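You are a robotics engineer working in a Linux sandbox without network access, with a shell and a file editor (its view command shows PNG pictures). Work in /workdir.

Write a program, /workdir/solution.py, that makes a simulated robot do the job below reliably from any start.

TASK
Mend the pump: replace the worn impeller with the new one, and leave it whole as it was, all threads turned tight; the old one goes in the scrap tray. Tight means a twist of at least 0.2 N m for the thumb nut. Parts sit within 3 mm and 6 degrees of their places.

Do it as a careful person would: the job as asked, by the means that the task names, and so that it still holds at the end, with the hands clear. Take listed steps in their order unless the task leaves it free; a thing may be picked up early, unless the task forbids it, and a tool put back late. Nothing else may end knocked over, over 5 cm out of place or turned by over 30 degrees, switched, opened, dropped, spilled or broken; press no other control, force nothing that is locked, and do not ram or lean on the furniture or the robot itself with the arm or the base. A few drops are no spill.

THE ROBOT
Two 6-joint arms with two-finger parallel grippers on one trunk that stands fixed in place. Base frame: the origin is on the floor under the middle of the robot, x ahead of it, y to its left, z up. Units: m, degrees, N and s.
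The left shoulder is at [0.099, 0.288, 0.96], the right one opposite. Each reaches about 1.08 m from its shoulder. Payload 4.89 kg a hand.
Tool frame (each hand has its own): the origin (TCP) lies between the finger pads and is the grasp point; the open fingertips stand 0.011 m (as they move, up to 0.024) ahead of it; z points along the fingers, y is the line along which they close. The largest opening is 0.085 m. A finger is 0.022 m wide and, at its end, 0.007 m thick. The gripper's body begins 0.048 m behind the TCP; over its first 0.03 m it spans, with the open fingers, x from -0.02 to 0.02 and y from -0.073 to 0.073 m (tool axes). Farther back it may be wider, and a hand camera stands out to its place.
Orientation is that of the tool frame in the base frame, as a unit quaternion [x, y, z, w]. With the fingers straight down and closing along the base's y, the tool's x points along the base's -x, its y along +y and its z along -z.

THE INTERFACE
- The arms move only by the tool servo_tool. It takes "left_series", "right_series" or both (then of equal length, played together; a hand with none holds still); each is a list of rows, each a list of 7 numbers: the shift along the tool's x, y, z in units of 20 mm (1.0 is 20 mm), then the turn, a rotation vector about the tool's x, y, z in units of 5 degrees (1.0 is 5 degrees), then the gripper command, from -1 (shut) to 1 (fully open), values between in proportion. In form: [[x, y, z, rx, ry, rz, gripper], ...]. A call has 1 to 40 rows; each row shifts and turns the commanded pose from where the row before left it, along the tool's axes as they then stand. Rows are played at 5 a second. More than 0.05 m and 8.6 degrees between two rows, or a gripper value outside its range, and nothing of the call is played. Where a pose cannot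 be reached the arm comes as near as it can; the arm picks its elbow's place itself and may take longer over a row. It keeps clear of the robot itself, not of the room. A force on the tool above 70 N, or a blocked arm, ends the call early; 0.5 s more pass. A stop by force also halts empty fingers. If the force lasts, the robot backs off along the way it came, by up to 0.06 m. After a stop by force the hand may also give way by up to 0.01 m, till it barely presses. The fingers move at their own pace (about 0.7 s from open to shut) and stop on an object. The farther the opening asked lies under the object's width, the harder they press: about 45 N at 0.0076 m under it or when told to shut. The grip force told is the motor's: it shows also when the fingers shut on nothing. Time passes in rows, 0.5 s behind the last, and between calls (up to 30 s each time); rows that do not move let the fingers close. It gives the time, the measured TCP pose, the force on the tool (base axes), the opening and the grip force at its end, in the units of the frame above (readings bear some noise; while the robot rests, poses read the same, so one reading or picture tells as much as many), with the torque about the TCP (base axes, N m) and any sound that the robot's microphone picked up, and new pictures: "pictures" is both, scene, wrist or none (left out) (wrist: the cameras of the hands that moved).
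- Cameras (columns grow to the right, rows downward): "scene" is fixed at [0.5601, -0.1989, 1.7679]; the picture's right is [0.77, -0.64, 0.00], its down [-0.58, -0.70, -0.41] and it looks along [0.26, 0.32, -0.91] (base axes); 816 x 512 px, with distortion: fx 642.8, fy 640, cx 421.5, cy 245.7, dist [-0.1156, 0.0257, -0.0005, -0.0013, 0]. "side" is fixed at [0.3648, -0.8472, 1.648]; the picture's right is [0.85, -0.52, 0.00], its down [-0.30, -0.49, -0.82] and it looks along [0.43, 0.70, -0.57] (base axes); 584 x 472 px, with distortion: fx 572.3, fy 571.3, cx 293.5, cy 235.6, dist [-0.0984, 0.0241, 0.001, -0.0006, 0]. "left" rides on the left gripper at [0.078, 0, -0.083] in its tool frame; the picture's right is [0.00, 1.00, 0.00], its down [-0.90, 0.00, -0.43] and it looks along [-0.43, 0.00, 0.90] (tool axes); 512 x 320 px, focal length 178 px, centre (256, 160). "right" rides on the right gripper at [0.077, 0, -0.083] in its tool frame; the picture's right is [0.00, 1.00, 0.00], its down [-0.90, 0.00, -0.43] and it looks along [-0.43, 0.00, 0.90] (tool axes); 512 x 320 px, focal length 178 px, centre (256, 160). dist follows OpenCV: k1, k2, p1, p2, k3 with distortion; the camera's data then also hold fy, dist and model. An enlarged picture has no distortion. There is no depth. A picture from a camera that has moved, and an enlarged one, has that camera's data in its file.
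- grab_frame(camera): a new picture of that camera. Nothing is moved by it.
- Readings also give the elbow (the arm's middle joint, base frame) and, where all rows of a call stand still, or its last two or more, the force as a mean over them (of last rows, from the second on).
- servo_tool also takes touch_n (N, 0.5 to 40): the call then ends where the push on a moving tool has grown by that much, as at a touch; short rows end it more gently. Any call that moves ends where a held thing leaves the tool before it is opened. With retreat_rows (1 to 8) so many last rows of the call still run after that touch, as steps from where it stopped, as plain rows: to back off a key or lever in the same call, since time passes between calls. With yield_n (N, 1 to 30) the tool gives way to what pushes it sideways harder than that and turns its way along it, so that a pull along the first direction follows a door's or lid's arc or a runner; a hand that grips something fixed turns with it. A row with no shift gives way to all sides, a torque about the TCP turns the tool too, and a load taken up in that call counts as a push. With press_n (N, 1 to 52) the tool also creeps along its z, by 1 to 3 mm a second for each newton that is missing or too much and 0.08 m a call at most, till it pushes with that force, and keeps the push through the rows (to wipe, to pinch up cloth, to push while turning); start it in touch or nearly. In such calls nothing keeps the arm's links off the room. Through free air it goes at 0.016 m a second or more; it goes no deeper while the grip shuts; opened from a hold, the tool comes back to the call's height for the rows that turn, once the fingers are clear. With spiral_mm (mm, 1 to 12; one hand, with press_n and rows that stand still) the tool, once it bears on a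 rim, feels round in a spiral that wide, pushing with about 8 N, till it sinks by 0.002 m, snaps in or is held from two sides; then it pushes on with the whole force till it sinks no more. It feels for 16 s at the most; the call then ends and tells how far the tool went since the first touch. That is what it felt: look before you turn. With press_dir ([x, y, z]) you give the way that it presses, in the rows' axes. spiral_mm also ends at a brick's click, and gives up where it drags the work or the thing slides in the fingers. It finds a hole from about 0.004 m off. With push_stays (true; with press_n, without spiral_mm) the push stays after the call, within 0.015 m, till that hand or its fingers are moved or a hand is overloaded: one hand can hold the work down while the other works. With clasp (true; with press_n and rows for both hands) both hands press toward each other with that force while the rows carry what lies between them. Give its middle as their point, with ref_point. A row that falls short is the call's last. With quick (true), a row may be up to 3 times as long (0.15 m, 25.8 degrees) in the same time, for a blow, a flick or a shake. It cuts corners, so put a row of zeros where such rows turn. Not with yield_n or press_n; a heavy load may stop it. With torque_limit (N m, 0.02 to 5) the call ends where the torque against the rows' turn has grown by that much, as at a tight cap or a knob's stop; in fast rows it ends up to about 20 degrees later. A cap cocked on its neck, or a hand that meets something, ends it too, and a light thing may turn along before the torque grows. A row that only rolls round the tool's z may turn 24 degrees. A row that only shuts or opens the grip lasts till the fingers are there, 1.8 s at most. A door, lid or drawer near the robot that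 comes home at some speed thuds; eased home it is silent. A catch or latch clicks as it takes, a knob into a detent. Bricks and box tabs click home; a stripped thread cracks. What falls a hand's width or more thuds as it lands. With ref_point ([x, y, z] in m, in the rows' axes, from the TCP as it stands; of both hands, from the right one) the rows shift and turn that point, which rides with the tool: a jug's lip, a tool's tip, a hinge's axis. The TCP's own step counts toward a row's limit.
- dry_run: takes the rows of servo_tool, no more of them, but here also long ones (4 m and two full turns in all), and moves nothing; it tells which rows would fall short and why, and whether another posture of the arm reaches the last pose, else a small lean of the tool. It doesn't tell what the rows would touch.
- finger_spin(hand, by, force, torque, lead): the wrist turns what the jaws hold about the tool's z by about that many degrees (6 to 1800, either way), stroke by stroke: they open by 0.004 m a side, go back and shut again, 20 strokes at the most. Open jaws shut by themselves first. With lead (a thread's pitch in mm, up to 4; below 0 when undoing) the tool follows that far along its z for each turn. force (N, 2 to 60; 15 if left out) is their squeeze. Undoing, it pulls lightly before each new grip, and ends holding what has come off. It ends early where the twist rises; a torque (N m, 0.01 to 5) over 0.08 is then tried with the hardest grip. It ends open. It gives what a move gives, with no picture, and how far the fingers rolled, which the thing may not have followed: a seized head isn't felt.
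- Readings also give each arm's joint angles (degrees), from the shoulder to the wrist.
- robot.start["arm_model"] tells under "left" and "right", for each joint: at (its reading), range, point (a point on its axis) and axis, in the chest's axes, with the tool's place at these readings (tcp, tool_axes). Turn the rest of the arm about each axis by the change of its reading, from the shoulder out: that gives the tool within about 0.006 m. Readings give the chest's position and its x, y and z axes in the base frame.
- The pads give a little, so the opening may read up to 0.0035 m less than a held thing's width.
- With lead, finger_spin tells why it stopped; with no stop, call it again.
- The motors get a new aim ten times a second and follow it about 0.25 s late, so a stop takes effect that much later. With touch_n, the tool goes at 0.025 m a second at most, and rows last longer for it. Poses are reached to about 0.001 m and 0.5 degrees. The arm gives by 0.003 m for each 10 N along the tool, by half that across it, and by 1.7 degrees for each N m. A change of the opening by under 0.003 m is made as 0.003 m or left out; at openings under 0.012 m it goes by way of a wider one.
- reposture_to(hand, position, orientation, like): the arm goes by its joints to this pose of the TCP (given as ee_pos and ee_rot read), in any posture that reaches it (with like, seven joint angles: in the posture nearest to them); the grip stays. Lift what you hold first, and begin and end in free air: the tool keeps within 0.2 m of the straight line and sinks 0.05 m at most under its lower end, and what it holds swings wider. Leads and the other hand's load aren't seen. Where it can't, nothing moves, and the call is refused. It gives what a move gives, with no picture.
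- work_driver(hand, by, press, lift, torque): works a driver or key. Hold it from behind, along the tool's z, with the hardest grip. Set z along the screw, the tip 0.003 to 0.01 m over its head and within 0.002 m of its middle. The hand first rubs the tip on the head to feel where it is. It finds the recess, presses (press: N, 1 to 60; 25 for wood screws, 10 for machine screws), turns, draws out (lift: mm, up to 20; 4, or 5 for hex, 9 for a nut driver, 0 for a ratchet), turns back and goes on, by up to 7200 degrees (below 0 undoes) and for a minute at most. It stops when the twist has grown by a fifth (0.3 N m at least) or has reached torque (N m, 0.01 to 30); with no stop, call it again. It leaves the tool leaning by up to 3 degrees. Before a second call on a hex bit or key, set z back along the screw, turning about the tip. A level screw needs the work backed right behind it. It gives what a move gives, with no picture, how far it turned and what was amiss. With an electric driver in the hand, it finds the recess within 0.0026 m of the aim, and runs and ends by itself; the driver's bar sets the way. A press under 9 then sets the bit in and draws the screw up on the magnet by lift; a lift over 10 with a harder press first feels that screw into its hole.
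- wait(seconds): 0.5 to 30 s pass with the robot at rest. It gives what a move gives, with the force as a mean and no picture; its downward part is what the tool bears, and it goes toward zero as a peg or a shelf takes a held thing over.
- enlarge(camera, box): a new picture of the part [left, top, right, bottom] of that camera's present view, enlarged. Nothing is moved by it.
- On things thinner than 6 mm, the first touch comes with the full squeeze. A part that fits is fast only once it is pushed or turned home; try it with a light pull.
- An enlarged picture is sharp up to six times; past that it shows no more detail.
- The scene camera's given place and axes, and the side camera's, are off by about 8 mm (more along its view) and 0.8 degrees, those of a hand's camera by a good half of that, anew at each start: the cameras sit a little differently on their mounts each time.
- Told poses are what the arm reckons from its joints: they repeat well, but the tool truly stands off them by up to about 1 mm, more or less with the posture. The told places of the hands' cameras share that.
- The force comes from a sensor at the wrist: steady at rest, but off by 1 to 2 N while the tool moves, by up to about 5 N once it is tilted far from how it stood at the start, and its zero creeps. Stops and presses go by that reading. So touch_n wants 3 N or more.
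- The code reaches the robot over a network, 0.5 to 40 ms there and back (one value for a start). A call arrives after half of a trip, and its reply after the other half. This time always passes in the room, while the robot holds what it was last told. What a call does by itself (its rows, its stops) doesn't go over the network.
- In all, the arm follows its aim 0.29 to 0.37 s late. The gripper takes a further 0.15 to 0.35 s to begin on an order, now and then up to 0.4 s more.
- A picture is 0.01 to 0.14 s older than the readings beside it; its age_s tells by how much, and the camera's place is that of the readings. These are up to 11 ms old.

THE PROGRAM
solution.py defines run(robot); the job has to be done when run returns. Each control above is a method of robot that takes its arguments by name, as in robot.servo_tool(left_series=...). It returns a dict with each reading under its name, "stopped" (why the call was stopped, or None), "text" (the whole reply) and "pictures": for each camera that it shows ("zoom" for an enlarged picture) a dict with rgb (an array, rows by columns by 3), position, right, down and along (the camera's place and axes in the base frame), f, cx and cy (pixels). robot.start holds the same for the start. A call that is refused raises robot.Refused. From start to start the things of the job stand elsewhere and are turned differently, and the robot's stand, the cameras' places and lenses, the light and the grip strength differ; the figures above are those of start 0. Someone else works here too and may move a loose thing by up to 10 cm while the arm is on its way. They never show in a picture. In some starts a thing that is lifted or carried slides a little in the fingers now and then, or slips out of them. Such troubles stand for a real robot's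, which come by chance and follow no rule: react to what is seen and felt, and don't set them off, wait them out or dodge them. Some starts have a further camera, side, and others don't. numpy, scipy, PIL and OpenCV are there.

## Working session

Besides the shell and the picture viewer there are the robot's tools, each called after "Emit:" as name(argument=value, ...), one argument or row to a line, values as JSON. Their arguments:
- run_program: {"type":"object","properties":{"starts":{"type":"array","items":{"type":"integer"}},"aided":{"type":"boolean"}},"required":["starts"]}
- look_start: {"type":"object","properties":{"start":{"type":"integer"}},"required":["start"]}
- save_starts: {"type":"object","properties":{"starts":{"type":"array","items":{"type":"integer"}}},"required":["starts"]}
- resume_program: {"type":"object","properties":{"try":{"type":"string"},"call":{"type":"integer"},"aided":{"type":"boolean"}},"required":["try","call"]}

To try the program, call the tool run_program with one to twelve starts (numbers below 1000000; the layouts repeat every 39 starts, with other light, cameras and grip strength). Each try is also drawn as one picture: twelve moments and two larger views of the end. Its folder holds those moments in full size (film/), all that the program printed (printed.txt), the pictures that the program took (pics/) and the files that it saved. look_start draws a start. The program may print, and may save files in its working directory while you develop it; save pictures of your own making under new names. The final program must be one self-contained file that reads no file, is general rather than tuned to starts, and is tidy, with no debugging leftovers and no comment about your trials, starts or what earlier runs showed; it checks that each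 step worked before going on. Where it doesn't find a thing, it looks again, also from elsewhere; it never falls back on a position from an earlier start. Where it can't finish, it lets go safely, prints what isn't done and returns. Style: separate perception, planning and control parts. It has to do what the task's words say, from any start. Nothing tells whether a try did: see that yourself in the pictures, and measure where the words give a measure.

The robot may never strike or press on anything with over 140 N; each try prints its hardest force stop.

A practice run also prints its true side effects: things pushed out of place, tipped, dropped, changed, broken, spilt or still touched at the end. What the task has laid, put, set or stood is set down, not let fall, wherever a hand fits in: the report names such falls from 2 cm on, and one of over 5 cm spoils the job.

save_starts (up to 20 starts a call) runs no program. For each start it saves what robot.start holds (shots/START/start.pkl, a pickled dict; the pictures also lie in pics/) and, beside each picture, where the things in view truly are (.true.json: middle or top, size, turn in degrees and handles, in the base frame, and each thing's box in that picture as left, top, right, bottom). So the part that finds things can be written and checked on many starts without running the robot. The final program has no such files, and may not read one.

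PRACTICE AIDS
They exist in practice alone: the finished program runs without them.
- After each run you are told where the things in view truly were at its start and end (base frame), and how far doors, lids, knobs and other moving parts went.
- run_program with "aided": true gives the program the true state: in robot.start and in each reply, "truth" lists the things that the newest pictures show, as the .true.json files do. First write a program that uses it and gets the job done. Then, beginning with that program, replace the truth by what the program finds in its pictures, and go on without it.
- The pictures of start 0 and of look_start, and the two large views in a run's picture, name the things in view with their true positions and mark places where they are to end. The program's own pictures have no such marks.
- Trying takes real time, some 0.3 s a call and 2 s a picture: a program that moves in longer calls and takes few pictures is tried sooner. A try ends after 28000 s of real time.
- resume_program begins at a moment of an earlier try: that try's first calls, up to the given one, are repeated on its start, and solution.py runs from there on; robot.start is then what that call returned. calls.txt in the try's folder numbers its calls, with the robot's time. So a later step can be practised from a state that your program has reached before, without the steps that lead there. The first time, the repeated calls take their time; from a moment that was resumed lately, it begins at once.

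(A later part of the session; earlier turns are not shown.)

```bash
cd /workdir; cat src/e_job.py
```

```text
# ======================================================================================
# The job
# ======================================================================================

USUAL_BENCH_HEIGHT = 0.73
NO_OBSTACLES = np.zeros((0, 4))
TALLEST_PART = COVER.height
ATTEMPTS = 8


class Workshop:
    """Both arms and all cameras, with what is known of the things: looking, taking and putting."""

    def __init__(self, robot):
        self.arms = [Arm(robot, side) for side in ("left", "right")]
        self.fixed_cameras = [FixedCamera(robot, name) for name in ("scene", "side") if name in robot.start["pictures"]]
        self.things, self.bench, self.pump = [], None, None
        self.working = None   # the arm that is out over the bench

    # ---- moving

    def obstacles(self, but=None):
        return posts(thing for thing in self.things if thing is not but)

    def surroundings(self, but):
        return np.vstack([self.obstacles(but), self.bench.strangers])

    def travel(self, arm, goal):
        """Bring the hand, and what it holds, to the goal: up, over all that is known, and down."""
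        if self.working not in (None, arm):
            self.rest(self.working)
        self.working = arm
        goal = arm.reach.drawn_in(goal)
        body = hand_points(arm.gap)
        if arm.load is not None:
            body = np.vstack([body, apply(arm.hold, bulk_points(arm.load.shape))])
        way = arm.reach.way(arm.tool, goal, 0.015)
        height = travel_height(way, body, self.obstacles(arm.load), self.pump.place[2, 3] + TALLEST_PART - 0.015)
        corners = [raised(end, height - end[2, 3]) for end in (arm.tool, goal) if end[2, 3] < height - 3 * MM]
        for corner in corners + [goal]:
            arm.move(arm.reach.drawn_in(corner), 0.04 if arm.load is None else 0.03)

    def rest(self, arm):
        """Take the hand out of the way, and out of the fixed cameras' view of the bench."""
        goal = arm.reach.twisted(arm.reach.shoulder + [0.42, 0.1 * arm.reach.sense, 0.08], 0)
        if self.pump is None:
            arm.move(goal, 0.04)
        else:
            self.travel(arm, goal)
        self.working = None

    def viewpoint(self, arm, place, height, twist=0):
        return arm.reach.twisted(place[:3, 3] + [0, 0, height], twist)

    # ---- looking

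    def survey(self):
        """Find the pump and measure it, and the cameras against it. Gives the scene camera's view."""
        for arm in self.arms:
            self.rest(arm)
        views = [camera.view() for camera in self.fixed_cameras]
        ahead = upright((0.85, 0, USUAL_BENCH_HEIGHT))
        for view in chain(views, (arm.camera.view() for arm in self.arms)):
            place = find_pump(view, ahead, 0.5)
            if place is not None:
                break
        else:
            raise Setback("the pump is not to be seen")
        self.pump = Thing("pump", WHOLE_PUMP, place)
        self.things = [self.pump]
        self.arms.sort(key=lambda arm: norm(arm.reach.shoulder[:2] - place[:2, 3]))
        self.feel_pump(self.arms[0])
        self.measure_pump(self.arms[0])
        self.calibrate_helper(self.arms[1])
        for camera, view in zip(self.fixed_cameras, views):
            place = find(view, WHOLE_PUMP, self.pump.place, 0.06, 5, UNSURE_HEIGHT, count=2)
            if place is not None:
                view.frame = self.pump.place @ inv(place) @ view.frame
                camera.frame = view.frame
        return views[0]

    def feel_pump(self, arm):
        """Find the pump from close by, and learn its height by touching its top."""
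        top = WHOLE_PUMP.height
        for twist in (0, -60, 60):
            self.travel(arm, self.viewpoint(arm, self.pump.place, top + 0.1, twist))
            place = find_pump(arm.camera.view(WHOLE_PUMP, self.pump.place, 0.03), self.pump.place, 0.06)
            if place is not None:
                break
        else:
            raise Setback("the pump is not to be seen from close by")
        self.pump.place = place
        arm.set_fingers(0.0)
        on_top = self.viewpoint(arm, place, top + finger_tip(0))
        arm.move(arm.reach.drawn_in(raised(on_top, 0.025)))
        if not arm.feel(raised(on_top, -0.025), force=4):
            raise Setback("the fingers did not touch the top of the pump")
        self.pump.place[2, 3] = arm.tool[2, 3] - finger_tip(0) - top
        self.back_off(arm)
        arm.set_fingers(0.085)

    def sight_pump(self, arm):
        view = arm.camera.view(WHOLE_PUMP, self.pump.place, 5 * MM)
        place = find(view, WHOLE_PUMP, self.pump.place, 0.04, 8, UNSURE_VIEW, count=2)
        if place is None:
            raise Setback(f"the {arm.side} hand's camera does not find the pump")
        return view, place

    def measure_pump(self, arm):
        """Look at the pump from all round, which also shows how the hand's camera sits."""
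        top, sightings = WHOLE_PUMP.height, []
        for twist, aside in ((-150, 0.03), (-75, -0.03), (0, 0.0), (75, 0.03), (150, -0.03)):
            beside = upright(self.pump.place[:3, 3], arm.reach.bearing(self.pump.place[:3, 3])) @ pose((0, aside, 0))
            arm.move(arm.reach.drawn_in(self.viewpoint(arm, beside, top + 0.055, twist)))
            sightings.append(self.sight_pump(arm))
        views, places = zip(*sightings)
        arm.camera.learn_bias(views)
        places = [arm.camera.bias @ place for place in places]
        place, arm.camera.mount, share = calibrate(views, WHOLE_PUMP, places, self.pump.place, STANDING)
        if share < GOOD_FIT:
            raise Setback("the views of the pump do not agree")
        self.pump.place = place

    def calibrate_helper(self, arm):
        """The other hand's camera needs less exactness: one look at the measured pump does."""
        self.travel(arm, self.viewpoint(arm, self.pump.place, WHOLE_PUMP.height + 0.07, -14 * arm.reach.sense))
        view, place = self.sight_pump(arm)
        arm.camera.mount = calibrate([view], WHOLE_PUMP, [place], self.pump.place, FIXED)[1]

    def spot(self, view, thing, reach, wrong=()):
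        """Search a view for a thing that stands somewhere on the bench; tells whether it is there."""
        def allowed(place):
            others = [other.place for other in self.things
                      if other is not thing and TRAY not in (other.shape, thing.shape) and not other.lost]
            return ((self.bench is None or self.bench.carries(place))
                    and all(apart(place, other) > 0.02 for other in [*others, *wrong]))

        guess = upright((*thing.place[:2, 3], self.pump.place[2, 3]), yaw_of(thing.place))
        place = find(view, thing.shape, guess, reach, play=STANDING + [0, 0, 0.004, 0, 0, 0], allowed=allowed, count=10)
        if place is not None:
            thing.place, thing.lost = raised(place, guess[2, 3] - place[2, 3]), False
        return place is not None

    def seek(self, thing, wrong=()):
        """Find a lost thing: with the hands' cameras from several sides, and with the fixed cameras."""
        print(f"Looking for the {thing.name}.")
        last = upright((*thing.place[:2, 3], self.pump.place[2, 3]))
        stations = (((0, 0), 0), ((0, 0.12), -90), ((0, -0.12), 90), ((-0.12, 0), 160), ((0, 0.3), 0), ((0, -0.3), 0))
        for number, ((x, y), twist) in enumerate(stations):
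            if number == 1 and self.working.load is None:
                self.rest(self.working)
                if any(self.spot(camera.view(), thing, 0.6, wrong) for camera in self.fixed_cameras):
                    return
            centre = last @ pose((x, y, 0))
            arm = next((arm for arm in self.arms if arm.load is not None),
                       min(self.arms, key=lambda arm: norm(arm.reach.shoulder - centre[:3, 3])))
            self.travel(arm, self.viewpoint(arm, centre, 0.21, twist))
            if self.spot(arm.camera.view(), thing, 0.35, wrong):
                return
            if thing.seat is not None and self.sight(arm, thing, thing.seat):
                return
        raise Setback(f"the {thing.name} is not to be found")

    def sight(self, arm, thing, guess):
        """Measure a thing with the camera of the hand that hovers over it; tells whether it is there."""
        view = arm.camera.view(thing.shape, guess, 0.015)
        levels = [self.bench.height] + ([thing.seat[2, 3]] if thing.seat is not None else [])
        known_height = any(abs(guess[2, 3] - level) < MM for level in levels)
        for play in [STANDING] * known_height + [UNSURE_HEIGHT]:
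            place = find(view, thing.shape, upright(guess[:3, 3], yaw_of(guess)), 0.02, play=play, count=3)
            if place is not None:
                thing.place, thing.lost = place, False
                return True
        return False

    def approach(self, thing, plan):
        """Hover over a thing until it is seen where the plan has it; gives that plan."""
        wrong = []
        for _ in range(8):
            if thing.lost:
                self.seek(thing, wrong[1:])
            arm, grip = chosen = plan()
            if arm.load is None:
                arm.set_fingers(thing.shape.width + SPARE_OPENING)
            self.travel(arm, raised(thing.place @ grip, HOVER))
            expected = thing.place
            if not self.sight(arm, thing, expected):
                print(f"The {thing.name} is not where it was.")
                wrong.append(expected)
                thing.lost = not self.spot(arm.camera.view(), thing, 0.18, wrong)
            elif apart(thing.place, expected) < 8 * MM and abs(wrapped(yaw_of(thing.place) - yaw_of(expected))) < 10:
                return chosen
        raise Setback(f"the {thing.name} could not be pinned down")

    def check_hold(self, arm):
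        """See how the held thing sits in the fingers; tells whether that could be made out."""
        hold = find_in_fingers(arm.camera.view_of_load(), arm.load.shape, arm.hold)
        if hold is not None:
            arm.hold = hold
        return hold is not None

    # ---- taking and putting

    def reach_down(self, arm, thing, grip):
        """From hovering over a thing, bring the open fingers round it."""
        goal = thing.place @ grip
        arm.settle(raised(goal, thing.shape.height - thing.shape.tip_height + 8 * MM), 0.8 * MM)
        if arm.feel(goal, 4 * MM) and arm.tool[2, 3] > goal[2, 3] + 2 * MM:
            raise Setback(f"the fingers met something on their way to the {thing.name}")

    def grasp(self, arm, thing, grip):
        """From hovering over a thing, take hold of it, if a last look shows it between the fingers."""
        self.reach_down(arm, thing, grip)
        view = arm.camera.view(thing.shape, thing.place, 8 * MM)
        if fit(view, thing.shape, thing.place, STANDING / 5, 2 * MM)[1].share < 0.8 * GOOD_FIT:
            raise Setback(f"the {thing.name} is not between the fingers")
        arm.shut_on(thing)
        self.lift(arm, thing)

    def lift(self, arm, thing):
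        arm.take_up(thing)
        if arm.feel(raised(arm.tool, 0.024), 5 * MM, 15):
            arm.release(thing.shape.width + 9 * MM)
            raise Setback(f"the {thing.name} does not come away")

    def take(self, thing, arms, tilts, goals=None):
        """Take a thing so that it can be brought to one of the goals, by way of the bench if need be."""
        def plan():
            nonlocal direct
            in_pump = thing.over_seat()
            around = NO_OBSTACLES if in_pump else self.surroundings(thing)
            chosen = plan_grasp(arms, thing, (0,) if in_pump else tilts, around, goals, worst=4)
            direct = chosen is not None
            chosen = chosen or plan_grasp(self.arms, thing, (0,) if in_pump else TILTS, around)
            if chosen is None:
                raise Unfinished(f"the {thing.name} lies out of reach")
            return chosen

        direct = False
        for _ in range(3):
            arm, grip = self.approach(thing, plan)
            self.grasp(arm, thing, grip)
            if direct:
                return arm
            self.put_aside(arm, self.arms)
        raise Setback(f"no good grip on the {thing.name} was found")

    def bring_over(self, arm, goals, height):
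        """Carry the held thing to this height over the handiest of the goals; gives that goal."""
        goal, cost = plan_release(arm.reach, arm.load.shape, arm.hold, goals, self.surroundings(arm.load))
        if cost == np.inf:
            raise Setback(f"the {arm.load.name} cannot be brought there as it is held")
        self.travel(arm, raised(goal, height) @ inv(arm.hold))
        return goal

    def set_down(self, arm, goals):
        """Lower the held thing until it stands at one of the goals, let go, and see how it stands."""
        thing = arm.load
        goal = self.bring_over(arm, goals, TALLEST_PART + 5 * MM)
        seen = self.check_hold(arm)
        arm.move(raised(goal, thing.place[2, 3] - goal[2, 3]) @ inv(arm.hold), 0.015)
        if not arm.feel(raised(goal, -0.015) @ inv(arm.hold), 4 * MM):
            raise Setback(f"the {thing.name} found nothing to stand on")
        if seen and thing.place[2, 3] > goal[2, 3] + 5 * MM:
            self.bench.keep_off(goal, thing.shape.radius)
            raise Setback(f"something is in the way of the {thing.name}")
        arm.release(thing.shape.width + SPARE_OPENING)
        thing.place = upright((*thing.place[:2, 3], goal[2, 3]), yaw_of(thing.place))
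        self.back_off(arm, HOVER)
        if not self.sight(arm, thing, thing.place):
            thing.lost = True
            raise Setback(f"the {thing.name} does not stand where it was put")

    def back_off(self, arm, height=0.03):
        arm.move(arm.reach.drawn_in(raised(arm.tool, height)), 0.015)

    def put_aside(self, arm, arms):
        """Stand the held thing on a free place of the bench that these arms reach."""
        thing = arm.load
        spot = free_spot(self.bench, thing.shape, self.obstacles(thing), [each.reach for each in arms], thing.place)
        self.set_down(arm, any_yaw(spot))

    def recover(self):
        """After a setback: get the hand clear, and stand whatever it holds on the bench."""
        arm = self.working
        if arm is None:
            return
        if arm.load is None:
            arm.set_fingers(max(arm.opening, min(arm.gap + 9 * MM, 0.085)))
        self.back_off(arm)
        if arm.load is not None:
            self.put_aside(arm, {arm, self.arms[0]})

    def leave(self):
        """Let go safely and take the hand away."""
        self.recover()
        if self.working is not None:
            self.rest(self.working)


class Repair:
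    """The steps of the job. Each checks its result, and can be begun anew after a setback."""

    def __init__(self, robot):
        self.shop = Workshop(robot)
        self.arm = None   # the arm that works at the pump
        self.nuts = [Thing("first nut", NUT), Thing("second nut", NUT)]
        self.cover, self.plate = Thing("cover", COVER), Thing("inlet plate", PLATE)
        self.worn, self.new = Thing("worn impeller", WORN_IMPELLER), Thing("new impeller", NEW_IMPELLER)
        self.tray = Thing("scrap tray", TRAY)

    def steps(self):
        def each(words, step, parts):
            return [(words.format(part.name), partial(step, part)) for part in parts]

        return [("find the pump, the new impeller and the tray", self.get_ready),
                *each("take off the {}", self.take_off, [*self.nuts, self.cover, self.plate]),
                ("put the worn impeller in the scrap tray", self.scrap),
                *each("fit the {}", self.fit_part, [self.new, self.plate, self.cover]),
                ("start the first nut", partial(self.run_down, self.nuts[0], 5)),
                *each("screw down the {}", self.screw_down, self.nuts[::-1]),
                ("tighten both nuts", self.tighten_nuts)]

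    def attempt(self, step):
        for number in range(ATTEMPTS):
            try:
                if number:
                    self.shop.recover()
                return step()
            except Setback as setback:
                print(f"Setback: {setback}.")
        raise Unfinished("there were too many setbacks")

    def get_ready(self):
        shop = self.shop
        view = shop.survey()
        self.arm, pump = shop.arms[0], shop.pump
        seats = {self.nuts[0]: (STUD_Y, NUT_Z), self.nuts[1]: (-STUD_Y, NUT_Z),
                 self.cover: (0, COVER_Z), self.plate: (0, PLATE_Z), self.worn: (0, IMPELLER_Z)}
        for part, (y, z) in seats.items():
            part.place = part.seat = pump.place @ pose((0, y * MM, z * MM))
        for thing in (self.new, self.tray):
            thing.place = pump.place
            if not shop.spot(view, thing, 0.7):
                shop.seek(thing)
        shop.bench = Bench(view, pump.place, [pump, self.new, self.tray])
        pump.shape = PUMP_BODY
        shop.things += [*seats, self.new, self.tray]

    def reach_for_nut(self, nut):
        """Bring the open fingers round a nut on its stud; tells whether it is on its stud."""
        def plan():
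            return self.arm, inv(nut.place) @ self.arm.reach.twisted(apply(nut.place @ grip_pose(NUT, 0), (0, 0, 0)), 0)

        if nut.lost:
            self.shop.seek(nut)
        if nut.over_seat():
            _, grip = self.shop.approach(nut, plan)
        if nut.over_seat():
            self.arm.set_fingers(NUT_OPENING)
            self.shop.reach_down(self.arm, nut, grip)
        return nut.over_seat()

    def unscrew(self, nut):
        """With the fingers round a nut on its stud, undo it and lift it off."""
        arm = self.arm
        for _ in range(12):
            arm.regrip_nut(nut, -MAX_TWIST)
            if arm.undo_stroke():
                nut.place = arm.tool @ inv(grip_pose(NUT, 0))
                return self.shop.lift(arm, nut)
            nut.place = raised(nut.seat, min(nut.height_over_seat() + STROKE_RISE, THREAD_LENGTH))
        raise Setback(f"the {nut.name} does not come off")

    def take_off(self, part):
        shop, arm = self.shop, self.arm
        if part.shape is NUT and self.reach_for_nut(part):
            self.unscrew(part)
        else:
            arm = shop.take(part, shop.arms, TILTS)
        shop.put_aside(arm, {arm, self.arm})

    def in_tray(self):
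        inside = apply(inv(self.tray.place), self.worn.place[:3, 3])
        return (abs(inside[:2]) < TRAY_INSIDE - 0.02).all() and abs(inside[2] - TRAY_FLOOR) < 5 * MM

    def scrap(self):
        shop, worn, tray = self.shop, self.worn, self.tray

        def goals():
            return any_yaw(tray.place[:3, 3] + [0, 0, TRAY_FLOOR])

        def plan():
            goal, cost = plan_release(arm.reach, worn.shape, arm.hold, goals(), shop.bench.strangers)
            if cost == np.inf:
                raise Setback("the tray has moved out of this hand's reach")
            return arm, inv(tray.place) @ raised(goal, 0.02) @ inv(arm.hold)

        if self.new.seat is None:
            shop.approach(worn, lambda: plan_grasp([self.arm], worn, (0,), NO_OBSTACLES))
            if not worn.over_seat():
                raise Setback("the worn impeller is not to be seen on its shaft")
            self.new.seat = worn.seat = upright(worn.seat[:3, 3], yaw_of(worn.place))
        for thing in (worn, tray):
            if thing.lost:
                shop.seek(thing)
        if self.in_tray():
            return
        arm = shop.take(worn, shop.arms, TILTS, goals())
        shop.approach(tray, plan)
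        shop.set_down(arm, goals())
        tray.lost = not shop.sight(arm, tray, tray.place)
        if tray.lost or not self.in_tray():
            raise Setback("the worn impeller is not seen in the tray")

    def insert(self, part, entry, rest=0.0):
        """Lower a part into its seat, from this height over it down to the height where it comes to rest."""
        shop, arm = self.shop, self.arm
        shop.take(part, [arm], (0,), seat_poses(part))
        goal = shop.bring_over(arm, seat_poses(part), entry + 0.012)
        for _ in range(3):
            if not shop.check_hold(arm) or lean_of(arm.hold) > 8:
                raise Setback(f"the {part.name} does not sit in the fingers as it should")
            arm.settle(raised(goal, entry + 4 * MM) @ inv(arm.hold))
            arm.feel(raised(goal, rest - 4 * MM) @ inv(arm.hold))
            if part.place[2, 3] > goal[2, 3] + rest + 2.5 * MM:
                arm.wriggle()
            if part.place[2, 3] < goal[2, 3] + rest + 2.5 * MM:
                arm.release(NUT_OPENING if part.shape is NUT else part.shape.width + SPARE_OPENING)
                part.place = raised(goal, rest)
                return
            arm.move(raised(arm.tool, goal[2, 3] + entry + 0.012 - part.place[2, 3]), 0.01)
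        raise Setback(f"the {part.name} does not go into its place")

    def check_seated(self, part):
        shop, arm, expected = self.shop, self.arm, part.place
        shop.back_off(arm)
        shop.travel(arm, shop.viewpoint(arm, expected, grip_pose(part.shape, 0)[2, 3] + HOVER))
        view = arm.camera.view(part.shape, expected, 0.01)
        place = find(view, part.shape, expected, 5 * MM, play=LOOSE, count=2)
        if place is None:
            part.lost = True
            raise Setback(f"the {part.name} is not seen in its place")
        if part.shape is NUT:
            place = fit(view, NUT, expected, ON_STUD, 3 * MM)[0]
        turn = wrapped(yaw_of(place) - yaw_of(expected), part.shape.period or 360)
        if norm(place[:3, 3] - expected[:3, 3]) > 2.7 * MM or max(lean_of(place), abs(turn)) > 5:
            part.place = place
            raise Setback(f"the {part.name} does not sit right")

    def fit_part(self, part):
        self.insert(part, {NEW_IMPELLER: 21 * MM, PLATE: 11 * MM, COVER: 20 * MM}[part.shape])
        self.check_seated(part)

    def run_down(self, nut, strokes):
        """Set a nut on its stud if need be and turn it down by so many strokes at most; tells whether it is snug."""
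        arm, snug = self.arm, False
        if not self.reach_for_nut(nut):
            self.insert(nut, (STUD_TOP - NUT_Z) * MM, THREAD_LENGTH)
        while strokes and not snug:
            arm.regrip_nut(nut, MAX_TWIST)
            snug, strokes = arm.tighten_stroke(), strokes - 1
            nut.place = raised(nut.seat, 0 if snug else max(nut.height_over_seat() - STROKE_RISE, 0))
        arm.set_fingers(NUT_OPENING)
        return snug

    def screw_down(self, nut):
        if not self.run_down(nut, 10):
            raise Setback(f"the {nut.name} does not get snug")
        self.check_seated(nut)

    def tighten(self, nut):
        """Tighten a nut until it holds; tells whether it held from the first."""
        if not self.reach_for_nut(nut):
            raise Setback(f"the {nut.name} is not on its stud")
        for grips in range(6):
            self.arm.regrip_nut(nut, 90)
            if self.arm.tighten():
                self.arm.set_fingers(NUT_OPENING)
                nut.place = nut.seat
                self.check_seated(nut)
                return grips == 0
        raise Setback(f"the {nut.name} does not get tight")

    def tighten_nuts(self):
        """Go from nut to nut until tightening the one has left the other tight."""
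        self.tighten(self.nuts[0])
        if not any(self.tighten(nut) for nut in self.nuts[::-1] * 3):
            raise Setback("the nuts keep giving way")


def run(robot):
    repair = Repair(robot)
    steps = repair.steps()
    try:
        while steps:
            repair.attempt(steps[0][1])
            print(f"Done: {steps.pop(0)[0]}.")
    except (Unfinished, robot.Refused) as reason:
        print(f"Giving up, as {reason}. Not done: {'; '.join(name for name, _ in steps)}.")
    try:
        repair.attempt(repair.shop.leave)
    except (Unfinished, robot.Refused) as reason:
        print(f"The hand could not be taken away, as {reason}.")
```

```bash
cd /workdir; cat dev/dbg.py dev/t_common.py dev/t7.py dev/t8.py dev/edit.py dev/mont.py
```

```text
# ---- debug harness (development only)
import pickle as _pickle, time as _time, traceback as _tb, sys as _sys
np.set_printoptions(precision=1, suppress=True, linewidth=220)
import builtins as _b
_LOG = []
def print(*a):
    line = " ".join(map(str, a)); _LOG.append(line)
    if not line.startswith((" ", "Done")): _b.print(f"[{_S['n']}] " + line[:150] if "Traceback" not in line else line)
_S = {"n": 0, "t": 0.0, "truth": {}, "k": 0}
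def _show(p): return None if p is None else np.r_[p[:3, 3] * 1000, turn_of(p)]
def _stack():
    return ">".join(f.name for f in _tb.extract_stack()[:-2] if not f.name.startswith(("_", "<")) and f.name not in ("run", "attempt", "call") and "solution" in f.filename)
def _name(shape): return next(k for k, v in globals().items() if v is shape)
def _overlay(view, shape, place, tag):
    k = 1.5 if view.size[0] < 900 else 1
    im = cv2.resize(np.clip(view.image, 0, 255).astype("u1")[:, :, ::-1], None, fx=k, fy=k)
    if place is not None:
        w = apply(place, shape.points); seen = view.sees(w) & ~hidden_by_solids(shape.solids, shape.points, apply(inv(place), view.frame[:3, 3]))
        for (u, v), s in zip((view.project(w) + .5) * k - .5, seen):
            if abs(u) < 1e4 and abs(v) < 1e4: cv2.circle(im, (int(u * 16), int(v * 16)), 18, (0, 255, 0) if s else (255, 0, 255), -1, cv2.LINE_AA, 4)
    _S["k"] += 1
    cv2.putText(im, f"{_S['n']} {tag}", (3, 20), 0, 0.7, (255, 255, 0), 2)
    cv2.imwrite(f"o{_S['n']:03d}_{_S['k']:03d}_{tag.split()[0]}.jpg", im)
def _keep(view, shape, guess, result, kind, *more):
    v = dict(view.__dict__); v["image"] = cv2.imencode(".png", np.clip(view.image + .5, 0, 255).astype("u1"))[1]
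    if v["load"] is not None: v["load"] = (_name(v["load"][0]), v["load"][1])
    _pickle.dump(dict(view=v, shape=_name(shape), guess=guess, result=result, kind=kind, more=more, stack=_stack()), open(f"v{_S['n']:03d}_{_S['k']:03d}_{kind}_{_name(shape)}.pkl", "wb"))
class _Robot:
    def __init__(self, robot): self._r = robot; self.start = robot.start; self.Refused = robot.Refused
    def __getattr__(self, name):
        def call(**kw):
            r = getattr(self._r, name)(**kw); _S["n"] += 1; _S["t"] = r.get("time", _S["t"])
            if name == "servo_tool":
                s = "left" if "left_series" in kw else "right"
                T = pose(r[s + "_ee_pos"]); T[:3, :3] = Rotation.from_quat(r[s + "_ee_rot"]).as_matrix()
                opt = {k: v for k, v in kw.items() if "series" not in k}
                print(f"  #{_S['n']} t{r['time']:.0f} {s[0]} {len(kw[s + '_series'])}r {opt or ''} p{T[:3, 3] * 1000} yaw{yaw_of(T):.1f} lean{lean_of(T):.1f} j7 {r[s + '_joint angles'][6]:.0f} gap{r[s + '_finger_gap'] * 1000:.1f} F{np.array(r[s + '_wrist_force'])} Tz{r[s + '_ft_torque'][2]:.3f} {_stack()}"
                      + (" STOP " + r['stopped'].replace("stopped in ", "").replace("; the commanded pose is now the measured one", "").replace("the force on the tool changed by as much as was asked", "touch").replace("the torque grew by the amount asked", "torque") if r["stopped"] else "") + "".join(" ** " + l for l in r["text"].splitlines() if l.strip() and "joints allow" not in l and not l.startswith(("left_", "right_", "time", "chest", "truth", "stopped"))and len(l) < 300))
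            else:
                print(f"  #{_S['n']} {name} {kw} {_stack()}")
            for th in r.get("truth") or []:
                if "centre" not in th: continue
                key = (th["name"], tuple(th["centre"]), th.get("tilt"), th.get("yaw"))
                if key not in _S["truth"] and name != "servo_tool":
                    _S["truth"][key] = 1; print("      truth", th["name"], th["centre"], "yaw", th.get("yaw"), "tilt", th.get("tilt"), "foot", th.get("foot_top_z"))
            return r
        return call
_find, _fif, _run, _calibrate, _seated = find, find_in_fingers, run, calibrate, Repair.check_seated
def find(view, shape, guess, reach, *a, **k):
    t = _time.process_time(); p = _find(view, shape, guess, reach, *a, **k)
    share = match(view, shape, p, 2.5).share if p is not None else 0
    print(f"    find {_name(shape)} guess {_show(guess)} -> {_show(p)} share {share:.2f} ({_time.process_time() - t:.1f}s)")
    _overlay(view, shape, p if p is not None else guess, f"{_name(shape)} {share:.2f}"); _keep(view, shape, guess, p, "find", reach, k.get("play"))
    return p
def find_in_fingers(view, shape, hold):
    t = _time.process_time(); p = _fif(view, shape, hold)
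    share = match(view, shape, p, 2.5).share if p is not None else 0
    print(f"    held {_name(shape)} at {hold[:3, 3] * 1000} change {None if p is None else np.r_[(p - hold)[:3, 3] * 1000, turn_of(p @ inv(hold))]} share {share:.2f} ({_time.process_time() - t:.1f}s)")
    _overlay(view, shape, p if p is not None else hold, f"held{_name(shape)} {share:.2f}"); _keep(view, shape, hold, p, "held")
    return p
def calibrate(*a):
    r = _calibrate(*a); print("    calibrate", _show(r[0]), "mount", np.array2string(_show(r[1]), precision=2), "share", round(r[2], 2)); return r
_fit = fit
def fit(view, shape, guess, play, doubt):
    r = _fit(view, shape, guess, play, doubt)
    who = _sys._getframe(1).f_code.co_name
    if who.startswith(("check", "grasp")):
        print(f"    {who} {_name(shape)} {np.r_[(r[0] - guess)[:3, 3] * 1000, turn_of(r[0] @ inv(guess))]} share {r[1].share:.2f}"); _overlay(view, shape, r[0], f"{who}{_name(shape)} {r[1].share:.2f}"); _keep(view, shape, guess, r[0], who)
    return r
_heed = Arm._heed_readings
def _heeding(self):
    print(f"      miss {(self.tool - self.aim)[:3, 3] * 1000} {turn_of(self.tool @ inv(self.aim))}"); _heed(self)
Arm._heed_readings = _heeding
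def run(robot):
    t = _time.time()
    try: _run(_Robot(robot))
    except Exception: print(_tb.format_exc())
    print("sim", _S["t"], "real", round(_time.time() - t), "calls", _S["n"])
    open("log.txt", "w").write("\n".join(_LOG))
import pickle,json,time,glob,sys,os
src=''.join(open(f).read() for f in sorted(glob.glob('/workdir/src/[a-z]_*.py')))
exec(compile(src,'src','exec'))
np.set_printoptions(precision=2,suppress=True,linewidth=200)
def overlay(view,items,k=2.0,crop=None,txt=''):
    im=cv2.resize(np.clip(view.image,0,255).astype('u1')[:,:,::-1],None,fx=k,fy=k,interpolation=cv2.INTER_CUBIC)
    for shape,place in items:
        if place is None: continue
        w=apply(place,shape.points); seen=view.sees(w)&~hidden_by_solids(shape.solids,shape.points,apply(inv(place),view.frame[:3,3]))
        for (u,v),s in zip((view.project(w)+.5)*k-.5,seen):
            if abs(u)<1e4 and abs(v)<1e4: cv2.circle(im,(int(u*16),int(v*16)),14,(0,255,0) if s else (255,0,255),-1,cv2.LINE_AA,4)
    if crop is not None:
        u,v=(view.project(crop[0])*k).astype(int); h=crop[1]; im=np.pad(im,((h,h),(h,h),(0,0)))[v:v+2*h,u:u+2*h].copy()
    cv2.putText(im,txt,(3,16),0,0.55,(255,255,0),2)
    return im
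def sheet(T,cols,out='/workdir/dev/m.png'):
    T=list(T)
    while len(T)%cols: T.append(T[0]*0)
    cv2.imwrite(out,np.vstack([np.hstack(T[i:i+cols]) for i in range(0,len(T),cols)]))
def truth(s,cam='scene'):
    j=json.load(open(f'/workdir/shots/{s}/pics/000_{cam}.true.json')); L=j if isinstance(j,list) else j['things']
    return {t['name']:t for t in L}
def show(p): return None if p is None else np.r_[p[:3,3]*1000,turn_of(p)]
from t_common import *
def load(f):
    d=pickle.load(open(f,'rb')); v=View.__new__(View); v.__dict__.update(d['view'])
    v.image=cv2.imdecode(v.image,1).astype(np.float32)
    if v.load is not None: v.load=(globals()[v.load[0]],v.load[1])
    d['view']=v; d['shape']=globals()[d['shape']]; return d
if __name__=='__main__':
    T=[]
    for s in (2,4,12):
        d=load(glob.glob(f'/workdir/runs/011_start{s}/v008_*.pkl')[0]); print(s,show(d['guess']))
        best=None
        for rise in (0,10,-10,20,-20,30,-30,40,-40):
            t=time.time(); p=find(d['view'],WHOLE_PUMP,raised(d['guess'],rise*MM),0.05,180,UNSURE_HEIGHT+[0,0,0,.7,.7,0],count=2)
            print('  ',rise,show(p),p is not None and round(match(d['view'],WHOLE_PUMP,p,2.5).share,2),round(time.time()-t,1))
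            if best is None: best=p
        T.append(cv2.resize(overlay(d['view'],[(WHOLE_PUMP,best)],1.5),(800,500)))
    d=load('/workdir/runs/011_start14/v136_019_held_COVER.pkl'); t=time.time()
    p=find_in_fingers(d['view'],COVER,d['guess']); print(np.r_[(p-d['guess'])[:3,3]*1000,turn_of(p@inv(d['guess']))],match(d['view'],COVER,p,2.5).share,time.time()-t)
    T.append(cv2.resize(overlay(d['view'],[(COVER,p)],1.5),(800,500)))
    sheet(T,2)
from t7 import *
# seated check: centred fit on all check_seated views, also with a wrong expectation
rows={}
for f in sorted(glob.glob('/workdir/runs/01[12]_*/v*_find_*.pkl')):
    d=pickle.load(open(f,'rb'))
    if 'check_seated' not in d['stack'] or d['shape']=='NUT': continue
    d=load(f); v,sh,g,p=d['view'],d['shape'],d['guess'],d['result']
    out=[]
    for off in ((0,0,0),(3.5,0,0),(0,3.5,0),(0,0,-4)):
        e=pose(np.array(off)*MM)@g
        c,m=fit(v,sh,upright(e[:3,3],yaw_of(p)),ON_STUD,3*MM)
        out.append(f"{(c-e)[2,3]*1000:5.1f} l{lean_of(c):4.1f} s{m.share:.2f}")
    print(f[14:25],f[-16:-4].rjust(14),f"{match(v,sh,p,2.5).share:.2f}",' | '.join(out))
def sub(path, old, new):
    s=open(path).read(); assert s.count(old)==1,(path,old,s.count(old)); open(path,'w').write(s.replace(old,new))
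A='/workdir/src/a_shapes.py'; P='/workdir/src/b_perception.py'; L='/workdir/src/c_planning.py'; C='/workdir/src/d_control.py'; J='/workdir/src/e_job.py'
import sys, cv2, numpy as np, glob, os
# usage: mont.py out cols width files...
out,cols,w=sys.argv[1],int(sys.argv[2]),int(sys.argv[3]); fs=sys.argv[4:]
h=int(w*0.63); T=[]
for f in fs:
    im=cv2.imread(f); s=min(w/im.shape[1],h/im.shape[0]); im=cv2.resize(im,None,fx=s,fy=s,interpolation=cv2.INTER_AREA if s<1 else cv2.INTER_CUBIC)
    t=np.zeros((h,w,3),np.uint8); t[:im.shape[0],:im.shape[1]]=im[:h,:w]; cv2.putText(t,os.path.basename(f)[:-4],(3,14),0,0.45,(255,0,255),1); T.append(t)
while len(T)%cols: T.append(T[0]*0)
cv2.imwrite(out,np.vstack([np.hstack(T[i:i+cols]) for i in range(0,len(T),cols)]))
```

```bash
cd /workdir; ls runs/012_start8 | head -80; grep -n "find\|Setback\|calibrate" runs/012_start8/printed.txt | head -60; nproc; free -g
```

```text
calls.txt
film
film.png
o006_001_WHOLE_PUMP.jpg
o008_002_WHOLE_PUMP.jpg
o015_003_WHOLE_PUMP.jpg
o017_004_WHOLE_PUMP.jpg
o022_005_WHOLE_PUMP.jpg
o024_006_WHOLE_PUMP.jpg
o031_007_WHOLE_PUMP.jpg
o033_008_WHOLE_PUMP.jpg
o038_009_WHOLE_PUMP.jpg
o040_010_WHOLE_PUMP.jpg
o047_011_WHOLE_PUMP.jpg
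o049_012_WHOLE_PUMP.jpg
o051_013_WHOLE_PUMP.jpg
o056_014_WHOLE_PUMP.jpg
o058_015_WHOLE_PUMP.jpg
o065_016_WHOLE_PUMP.jpg
o067_017_WHOLE_PUMP.jpg
o072_018_WHOLE_PUMP.jpg
o074_019_WHOLE_PUMP.jpg
o081_020_WHOLE_PUMP.jpg
o083_021_WHOLE_PUMP.jpg
o085_022_WHOLE_PUMP.jpg
o090_023_WHOLE_PUMP.jpg
o092_024_WHOLE_PUMP.jpg
o099_025_WHOLE_PUMP.jpg
o101_026_WHOLE_PUMP.jpg
o106_027_WHOLE_PUMP.jpg
o108_028_WHOLE_PUMP.jpg
o115_029_WHOLE_PUMP.jpg
o120_030_WHOLE_PUMP.jpg
o122_031_WHOLE_PUMP.jpg
o129_032_WHOLE_PUMP.jpg
o131_033_WHOLE_PUMP.jpg
o133_034_WHOLE_PUMP.jpg
pics
printed.txt
solution.py
v006_001_find_WHOLE_PUMP.pkl
v008_002_find_WHOLE_PUMP.pkl
v015_003_find_WHOLE_PUMP.pkl
v017_004_find_WHOLE_PUMP.pkl
v022_005_find_WHOLE_PUMP.pkl
v024_006_find_WHOLE_PUMP.pkl
v031_007_find_WHOLE_PUMP.pkl
v033_008_find_WHOLE_PUMP.pkl
v038_009_find_WHOLE_PUMP.pkl
v040_010_find_WHOLE_PUMP.pkl
v047_011_find_WHOLE_PUMP.pkl
v049_012_find_WHOLE_PUMP.pkl
v051_013_find_WHOLE_PUMP.pkl
v056_014_find_WHOLE_PUMP.pkl
v058_015_find_WHOLE_PUMP.pkl
v065_016_find_WHOLE_PUMP.pkl
v067_017_find_WHOLE_PUMP.pkl
v072_018_find_WHOLE_PUMP.pkl
v074_019_find_WHOLE_PUMP.pkl
v081_020_find_WHOLE_PUMP.pkl
v083_021_find_WHOLE_PUMP.pkl
v085_022_find_WHOLE_PUMP.pkl
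v090_023_find_WHOLE_PUMP.pkl
v092_024_find_WHOLE_PUMP.pkl
v099_025_find_WHOLE_PUMP.pkl
v101_026_find_WHOLE_PUMP.pkl
v106_027_find_WHOLE_PUMP.pkl
v108_028_find_WHOLE_PUMP.pkl
v115_029_find_WHOLE_PUMP.pkl
v120_030_find_WHOLE_PUMP.pkl
v122_031_find_WHOLE_PUMP.pkl
v129_032_find_WHOLE_PUMP.pkl
v131_033_find_WHOLE_PUMP.pkl
v133_034_find_WHOLE_PUMP.pkl
13:    find WHOLE_PUMP guess [850.   0. 730.   0.   0.   0.] -> [890.  208.  703.   -0.   -0.2   0. ] share 0.78 (1.8s)
18:    find WHOLE_PUMP guess [890. 208. 703.   0.   0.   0.] -> [885.5 205.5 710.7  -0.3   0.5   0. ] share 0.87 (2.3s)
29:    find WHOLE_PUMP guess [885.5 205.5 724.6   0.    0.    0. ] -> [884.9 209.7 713.9  -0.   -0.4   0.1] share 0.55 (0.2s)
34:    find WHOLE_PUMP guess [885.5 205.5 724.6   0.    0.    0. ] -> None share 0.00 (0.2s)
35:Setback: the left hand's camera does not find the pump.
44:    find WHOLE_PUMP guess [850.   0. 730.   0.   0.   0.] -> [890.  208.  703.   -0.   -0.1   0. ] share 0.78 (1.7s)
48:    find WHOLE_PUMP guess [890. 208. 703.   0.   0.   0.] -> [885.6 205.8 710.6  -0.3   0.6   0. ] share 0.86 (2.1s)
59:    find WHOLE_PUMP guess [885.6 205.8 724.6   0.    0.    0. ] -> [884.8 209.6 713.5  -0.   -0.4   0.2] share 0.55 (0.2s)
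63:    find WHOLE_PUMP guess [885.6 205.8 724.6   0.    0.    0. ] -> None share 0.00 (0.2s)
64:Setback: the left hand's camera does not find the pump.
73:    find WHOLE_PUMP guess [850.   0. 730.   0.   0.   0.] -> [890.  208.  703.   -0.   -0.1   0. ] share 0.78 (1.7s)
77:    find WHOLE_PUMP guess [890. 208. 703.   0.   0.   0.] -> [885.6 205.5 710.9  -0.3   0.6   0. ] share 0.87 (2.1s)
88:    find WHOLE_PUMP guess [885.6 205.5 724.5   0.    0.    0. ] -> [884.7 209.7 713.8  -0.   -0.4   0.1] share 0.57 (0.3s)
92:    find WHOLE_PUMP guess [885.6 205.5 724.5   0.    0.    0. ] -> [881.5 208.8 714.    0.6   0.7   0.2] share 0.51 (0.3s)
96:    find WHOLE_PUMP guess [885.6 205.5 724.5   0.    0.    0. ] -> None share 0.00 (0.2s)
97:Setback: the left hand's camera does not find the pump.
106:    find WHOLE_PUMP guess [850.   0. 730.   0.   0.   0.] -> [890.  208.  703.   -0.   -0.1   0. ] share 0.78 (1.7s)
110:    find WHOLE_PUMP guess [890. 208. 703.   0.   0.   0.] -> [885.5 205.5 710.9  -0.3   0.5   0. ] share 0.87 (2.0s)
121:    find WHOLE_PUMP guess [885.5 205.5 724.5   0.    0.    0. ] -> [885.  209.7 713.6  -0.   -0.4   0.1] share 0.55 (0.2s)
125:    find WHOLE_PUMP guess [885.5 205.5 724.5   0.    0.    0. ] -> None share 0.00 (0.2s)
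126:Setback: the left hand's camera does not find the pump.
135:    find WHOLE_PUMP guess [850.   0. 730.   0.   0.   0.] -> [890.  208.  703.   -0.   -0.1   0. ] share 0.79 (1.6s)
139:    find WHOLE_PUMP guess [890. 208. 703.   0.   0.   0.] -> [885.5 205.8 710.9  -0.3   0.5   0. ] share 0.87 (2.2s)
150:    find WHOLE_PUMP guess [885.5 205.8 724.5   0.    0.    0. ] -> [884.7 209.8 713.8  -0.   -0.4   0.1] share 0.55 (0.2s)
154:    find WHOLE_PUMP guess [885.5 205.8 724.5   0.    0.    0. ] -> [882.8 207.  711.1   0.4   0.4   0. ] share 0.87 (0.2s)
158:    find WHOLE_PUMP guess [885.5 205.8 724.5   0.    0.    0. ] -> None share 0.00 (0.2s)
159:Setback: the left hand's camera does not find the pump.
168:    find WHOLE_PUMP guess [850.   0. 730.   0.   0.   0.] -> [890.  208.  703.1  -0.   -0.1   0. ] share 0.80 (1.9s)
172:    find WHOLE_PUMP guess [890.  208.  703.1   0.    0.    0. ] -> [885.4 205.6 711.1  -0.3   0.5   0. ] share 0.87 (2.3s)
183:    find WHOLE_PUMP guess [885.4 205.6 724.4   0.    0.    0. ] -> [885.7 209.4 715.3  -0.3  -0.4   0.3] share 0.52 (0.2s)
187:    find WHOLE_PUMP guess [885.4 205.6 724.4   0.    0.    0. ] -> None share 0.00 (0.3s)
188:Setback: the left hand's camera does not find the pump.
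197:    find WHOLE_PUMP guess [850.   0. 730.   0.   0.   0.] -> [890.  208.  703.   -0.   -0.1   0. ] share 0.80 (1.8s)
201:    find WHOLE_PUMP guess [890. 208. 703.   0.   0.   0.] -> [885.7 205.4 710.6  -0.3   0.6   0.1] share 0.88 (2.1s)
212:    find WHOLE_PUMP guess [885.7 205.4 724.5   0.    0.    0.1] -> None share 0.00 (0.3s)
213:Setback: the left hand's camera does not find the pump.
222:    find WHOLE_PUMP guess [850.   0. 730.   0.   0.   0.] -> [890.  208.  703.1  -0.   -0.1   0. ] share 0.79 (2.0s)
226:    find WHOLE_PUMP guess [890.  208.  703.1   0.    0.    0. ] -> [885.4 205.5 710.9  -0.3   0.6   0. ] share 0.88 (2.3s)
237:    find WHOLE_PUMP guess [885.4 205.5 724.4   0.    0.    0. ] -> [884.8 209.5 713.9  -0.   -0.4   0.2] share 0.54 (0.2s)
241:    find WHOLE_PUMP guess [885.4 205.5 724.4   0.    0.    0. ] -> [883.2 206.5 714.1  -0.1  -0.1   0. ] share 0.50 (0.3s)
245:    find WHOLE_PUMP guess [885.4 205.5 724.4   0.    0.    0. ] -> None share 0.00 (0.3s)
246:Setback: the left hand's camera does not find the pump.
247:Giving up, as there were too many setbacks. Not done: find the pump, the new impeller and the tray; take off the first nut; take off the second nut; take off the cover; take off the inlet plate; put the worn impeller in the scrap tray; fit the new impeller; fit the inlet plate; fit the cover; start the first nut; screw down the second nut; screw down the first nut; tighten both nuts.
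2
               total        used        free      shared  buff/cache   available
Mem:               3           0           3           0           0           3
Swap:              0           0           0
```

```bash
cd /workdir; grep -n "Setback\|Looking\|Giving\|not where" runs/012_start14/printed.txt | head -30; grep -n "slipped" -B22 -A6 runs/012_start14/printed.txt | cut -c1-260 | head -80
```

```text
327:Setback: the worn impeller slipped out of the fingers.
331:Looking for the worn impeller.
387:Setback: the worn impeller is not to be found.
391:Looking for the worn impeller.
429:The worn impeller is not where it was.
432:Looking for the worn impeller.
455:The worn impeller is not where it was.
458:Looking for the worn impeller.
511:Setback: the worn impeller is not to be found.
515:Looking for the worn impeller.
539:The worn impeller is not where it was.
542:Looking for the worn impeller.
595:Setback: the worn impeller is not to be found.
599:Looking for the worn impeller.
623:The worn impeller is not where it was.
626:Looking for the worn impeller.
649:The worn impeller is not where it was.
652:Looking for the worn impeller.
705:Setback: the worn impeller is not to be found.
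709:Looking for the worn impeller.
733:The worn impeller is not where it was.
736:Looking for the worn impeller.
759:The worn impeller is not where it was.
762:Looking for the worn impeller.
815:Setback: the worn impeller is not to be found.
819:Looking for the worn impeller.
868:The worn impeller is not where it was.
871:Looking for the worn impeller.
894:The worn impeller is not where it was.
897:Looking for the worn impeller.
305-  #181 t360 l 5r  p[706.5  19.7 826.7] yaw-15.1 lean0.8 j7 6 gap34.6 F[ 0.1 -0.2  0. ] Tz-0.010 scrap>take>put_aside>set_down>back_off>move
306-      miss [0.3 0.5 0.2] [-0. -0.  0.]
307-  #182 enlarge {'camera': 'left', 'box': [193, 115, 309, 188]} scrap>take>put_aside>set_down>sight>view
308-      truth worn impeller [0.705, 0.02, 0.739] yaw -105.0 tilt 0 foot [0.725, 0.753]
309-    find WORN_IMPELLER guess [705.8  19.4 725.4   0.    0.  -14.8] -> [705.6  19.6 725.4  -0.   -0.  -15.2] share 0.89 (0.3s)
310-  #183 t363 r 1r  p[ 480.5 -520.6 1038. ] yaw-31.3 lean0.2 j7 -0 gap33.8 F[0.  0.1 0.4] Tz-0.020 scrap>take>approach>set_fingers
311-  #184 t366 l 16r  p[ 481.3  520.7 1039.6] yaw31.4 lean0.2 j7 0 gap34.6 F[ 0.2 -0.7 -0.2] Tz-0.010 scrap>take>approach>travel>rest>travel>move
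312-      miss [ 1.5  0.7 -0.3] [ 0.1  0.1 -0. ]
313-  #185 t371 r 17r  p[704.7  19.1 823.9] yaw-14.9 lean0.3 j7 39 gap33.8 F[ 0.  -0.4  0.7] Tz0.000 scrap>take>approach>travel>move
314-      miss [-0.9 -0.5 -2.8] [-0.2 -0.1  0.2]
315-  #186 enlarge {'camera': 'right', 'box': [199, 113, 317, 187]} scrap>take>approach>sight>view
316-    find WORN_IMPELLER guess [705.6  19.6 725.4   0.    0.  -15.2] -> [705.8  20.6 725.4   0.   -0.  -15.2] share 0.88 (0.3s)
317-  #187 t372 r 4r  p[705.7  20.  784.4] yaw-14.9 lean0.3 j7 40 gap33.8 F[ 0.1 -0.1  1. ] Tz0.000 scrap>take>grasp>reach_down>settle>move
318-      miss [-0.1 -0.6 -1.3] [-0.1 -0.2  0.2]
319-  #188 t374 r 5r {'touch_n': 5.0} p[705.4  21.2 766.4] yaw-14.9 lean0.3 j7 40 gap33.8 F[ 0.3 -0.2  0.9] Tz0.010 scrap>take>grasp>reach_down>feel
320-  #189 enlarge {'camera': 'right', 'box': [191, 137, 323, 219]} scrap>take>grasp>view
321-    grasp WORN_IMPELLER [ 0.   0.1 -0.  -0.  -0.  -0. ] share 0.83
322-  #190 t376 r 1r  p[705.5  20.5 766.4] yaw-15.4 lean0.2 j7 40 gap17.9 F[ 0.2 -0.1  1.3] Tz0.000 scrap>take>grasp>shut_on>set_fingers
323-  #191 t377 r 5r {'touch_n': 15} p[706.3  20.8 789.8] yaw-15.4 lean0.2 j7 40 gap17.9 F[ 0.3 -0.1 -0.2] Tz0.000 scrap>take>grasp>lift>feel
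324-  #192 t378 r 2r  p[706.7  20.5 818.3] yaw-15.4 lean0.3 j7 40 gap17.9 F[ 0.2  0.  -0.2] Tz-0.010 scrap>approach>travel>move
325-      miss [ 0.4 -0.3 -0.9] [0.  0.1 0. ]
326-  #193 t381 r 13r  p[ 848.5 -250.7  845.7] yaw-1.8 lean0.7 j7 4 gap0.0 F[ 0.2 -0.1  0.6] Tz-0.010 scrap>approach>travel>move STOP row 11 (right hand): the held thing left the tool
327:Setback: the worn impeller slipped out of the fingers.
328-  #194 t382 r 1r  p[ 848.6 -250.8  845.8] yaw-1.8 lean0.6 j7 4 gap9.9 F[0.2 0.3 0.6] Tz-0.020 recover>set_fingers
329-  #195 t384 r 4r  p[ 848.7 -250.6  876. ] yaw-1.8 lean0.6 j7 4 gap9.9 F[0.2 0.  0.1] Tz0.000 recover>back_off>move
330-      miss [0.1 0.2 0.2] [ 0. -0.  0.]
331-Looking for the worn impeller.
332-  #196 t385 r 3r  p[ 848.3 -250.2  935.6] yaw2.5 lean0.3 j7 0 gap9.9 F[0.1 0.1 0.2] Tz-0.020 scrap>seek>travel>move
333-      miss [-0.3  0.   0.2] [-0.2 -0.1 -0.1]
```

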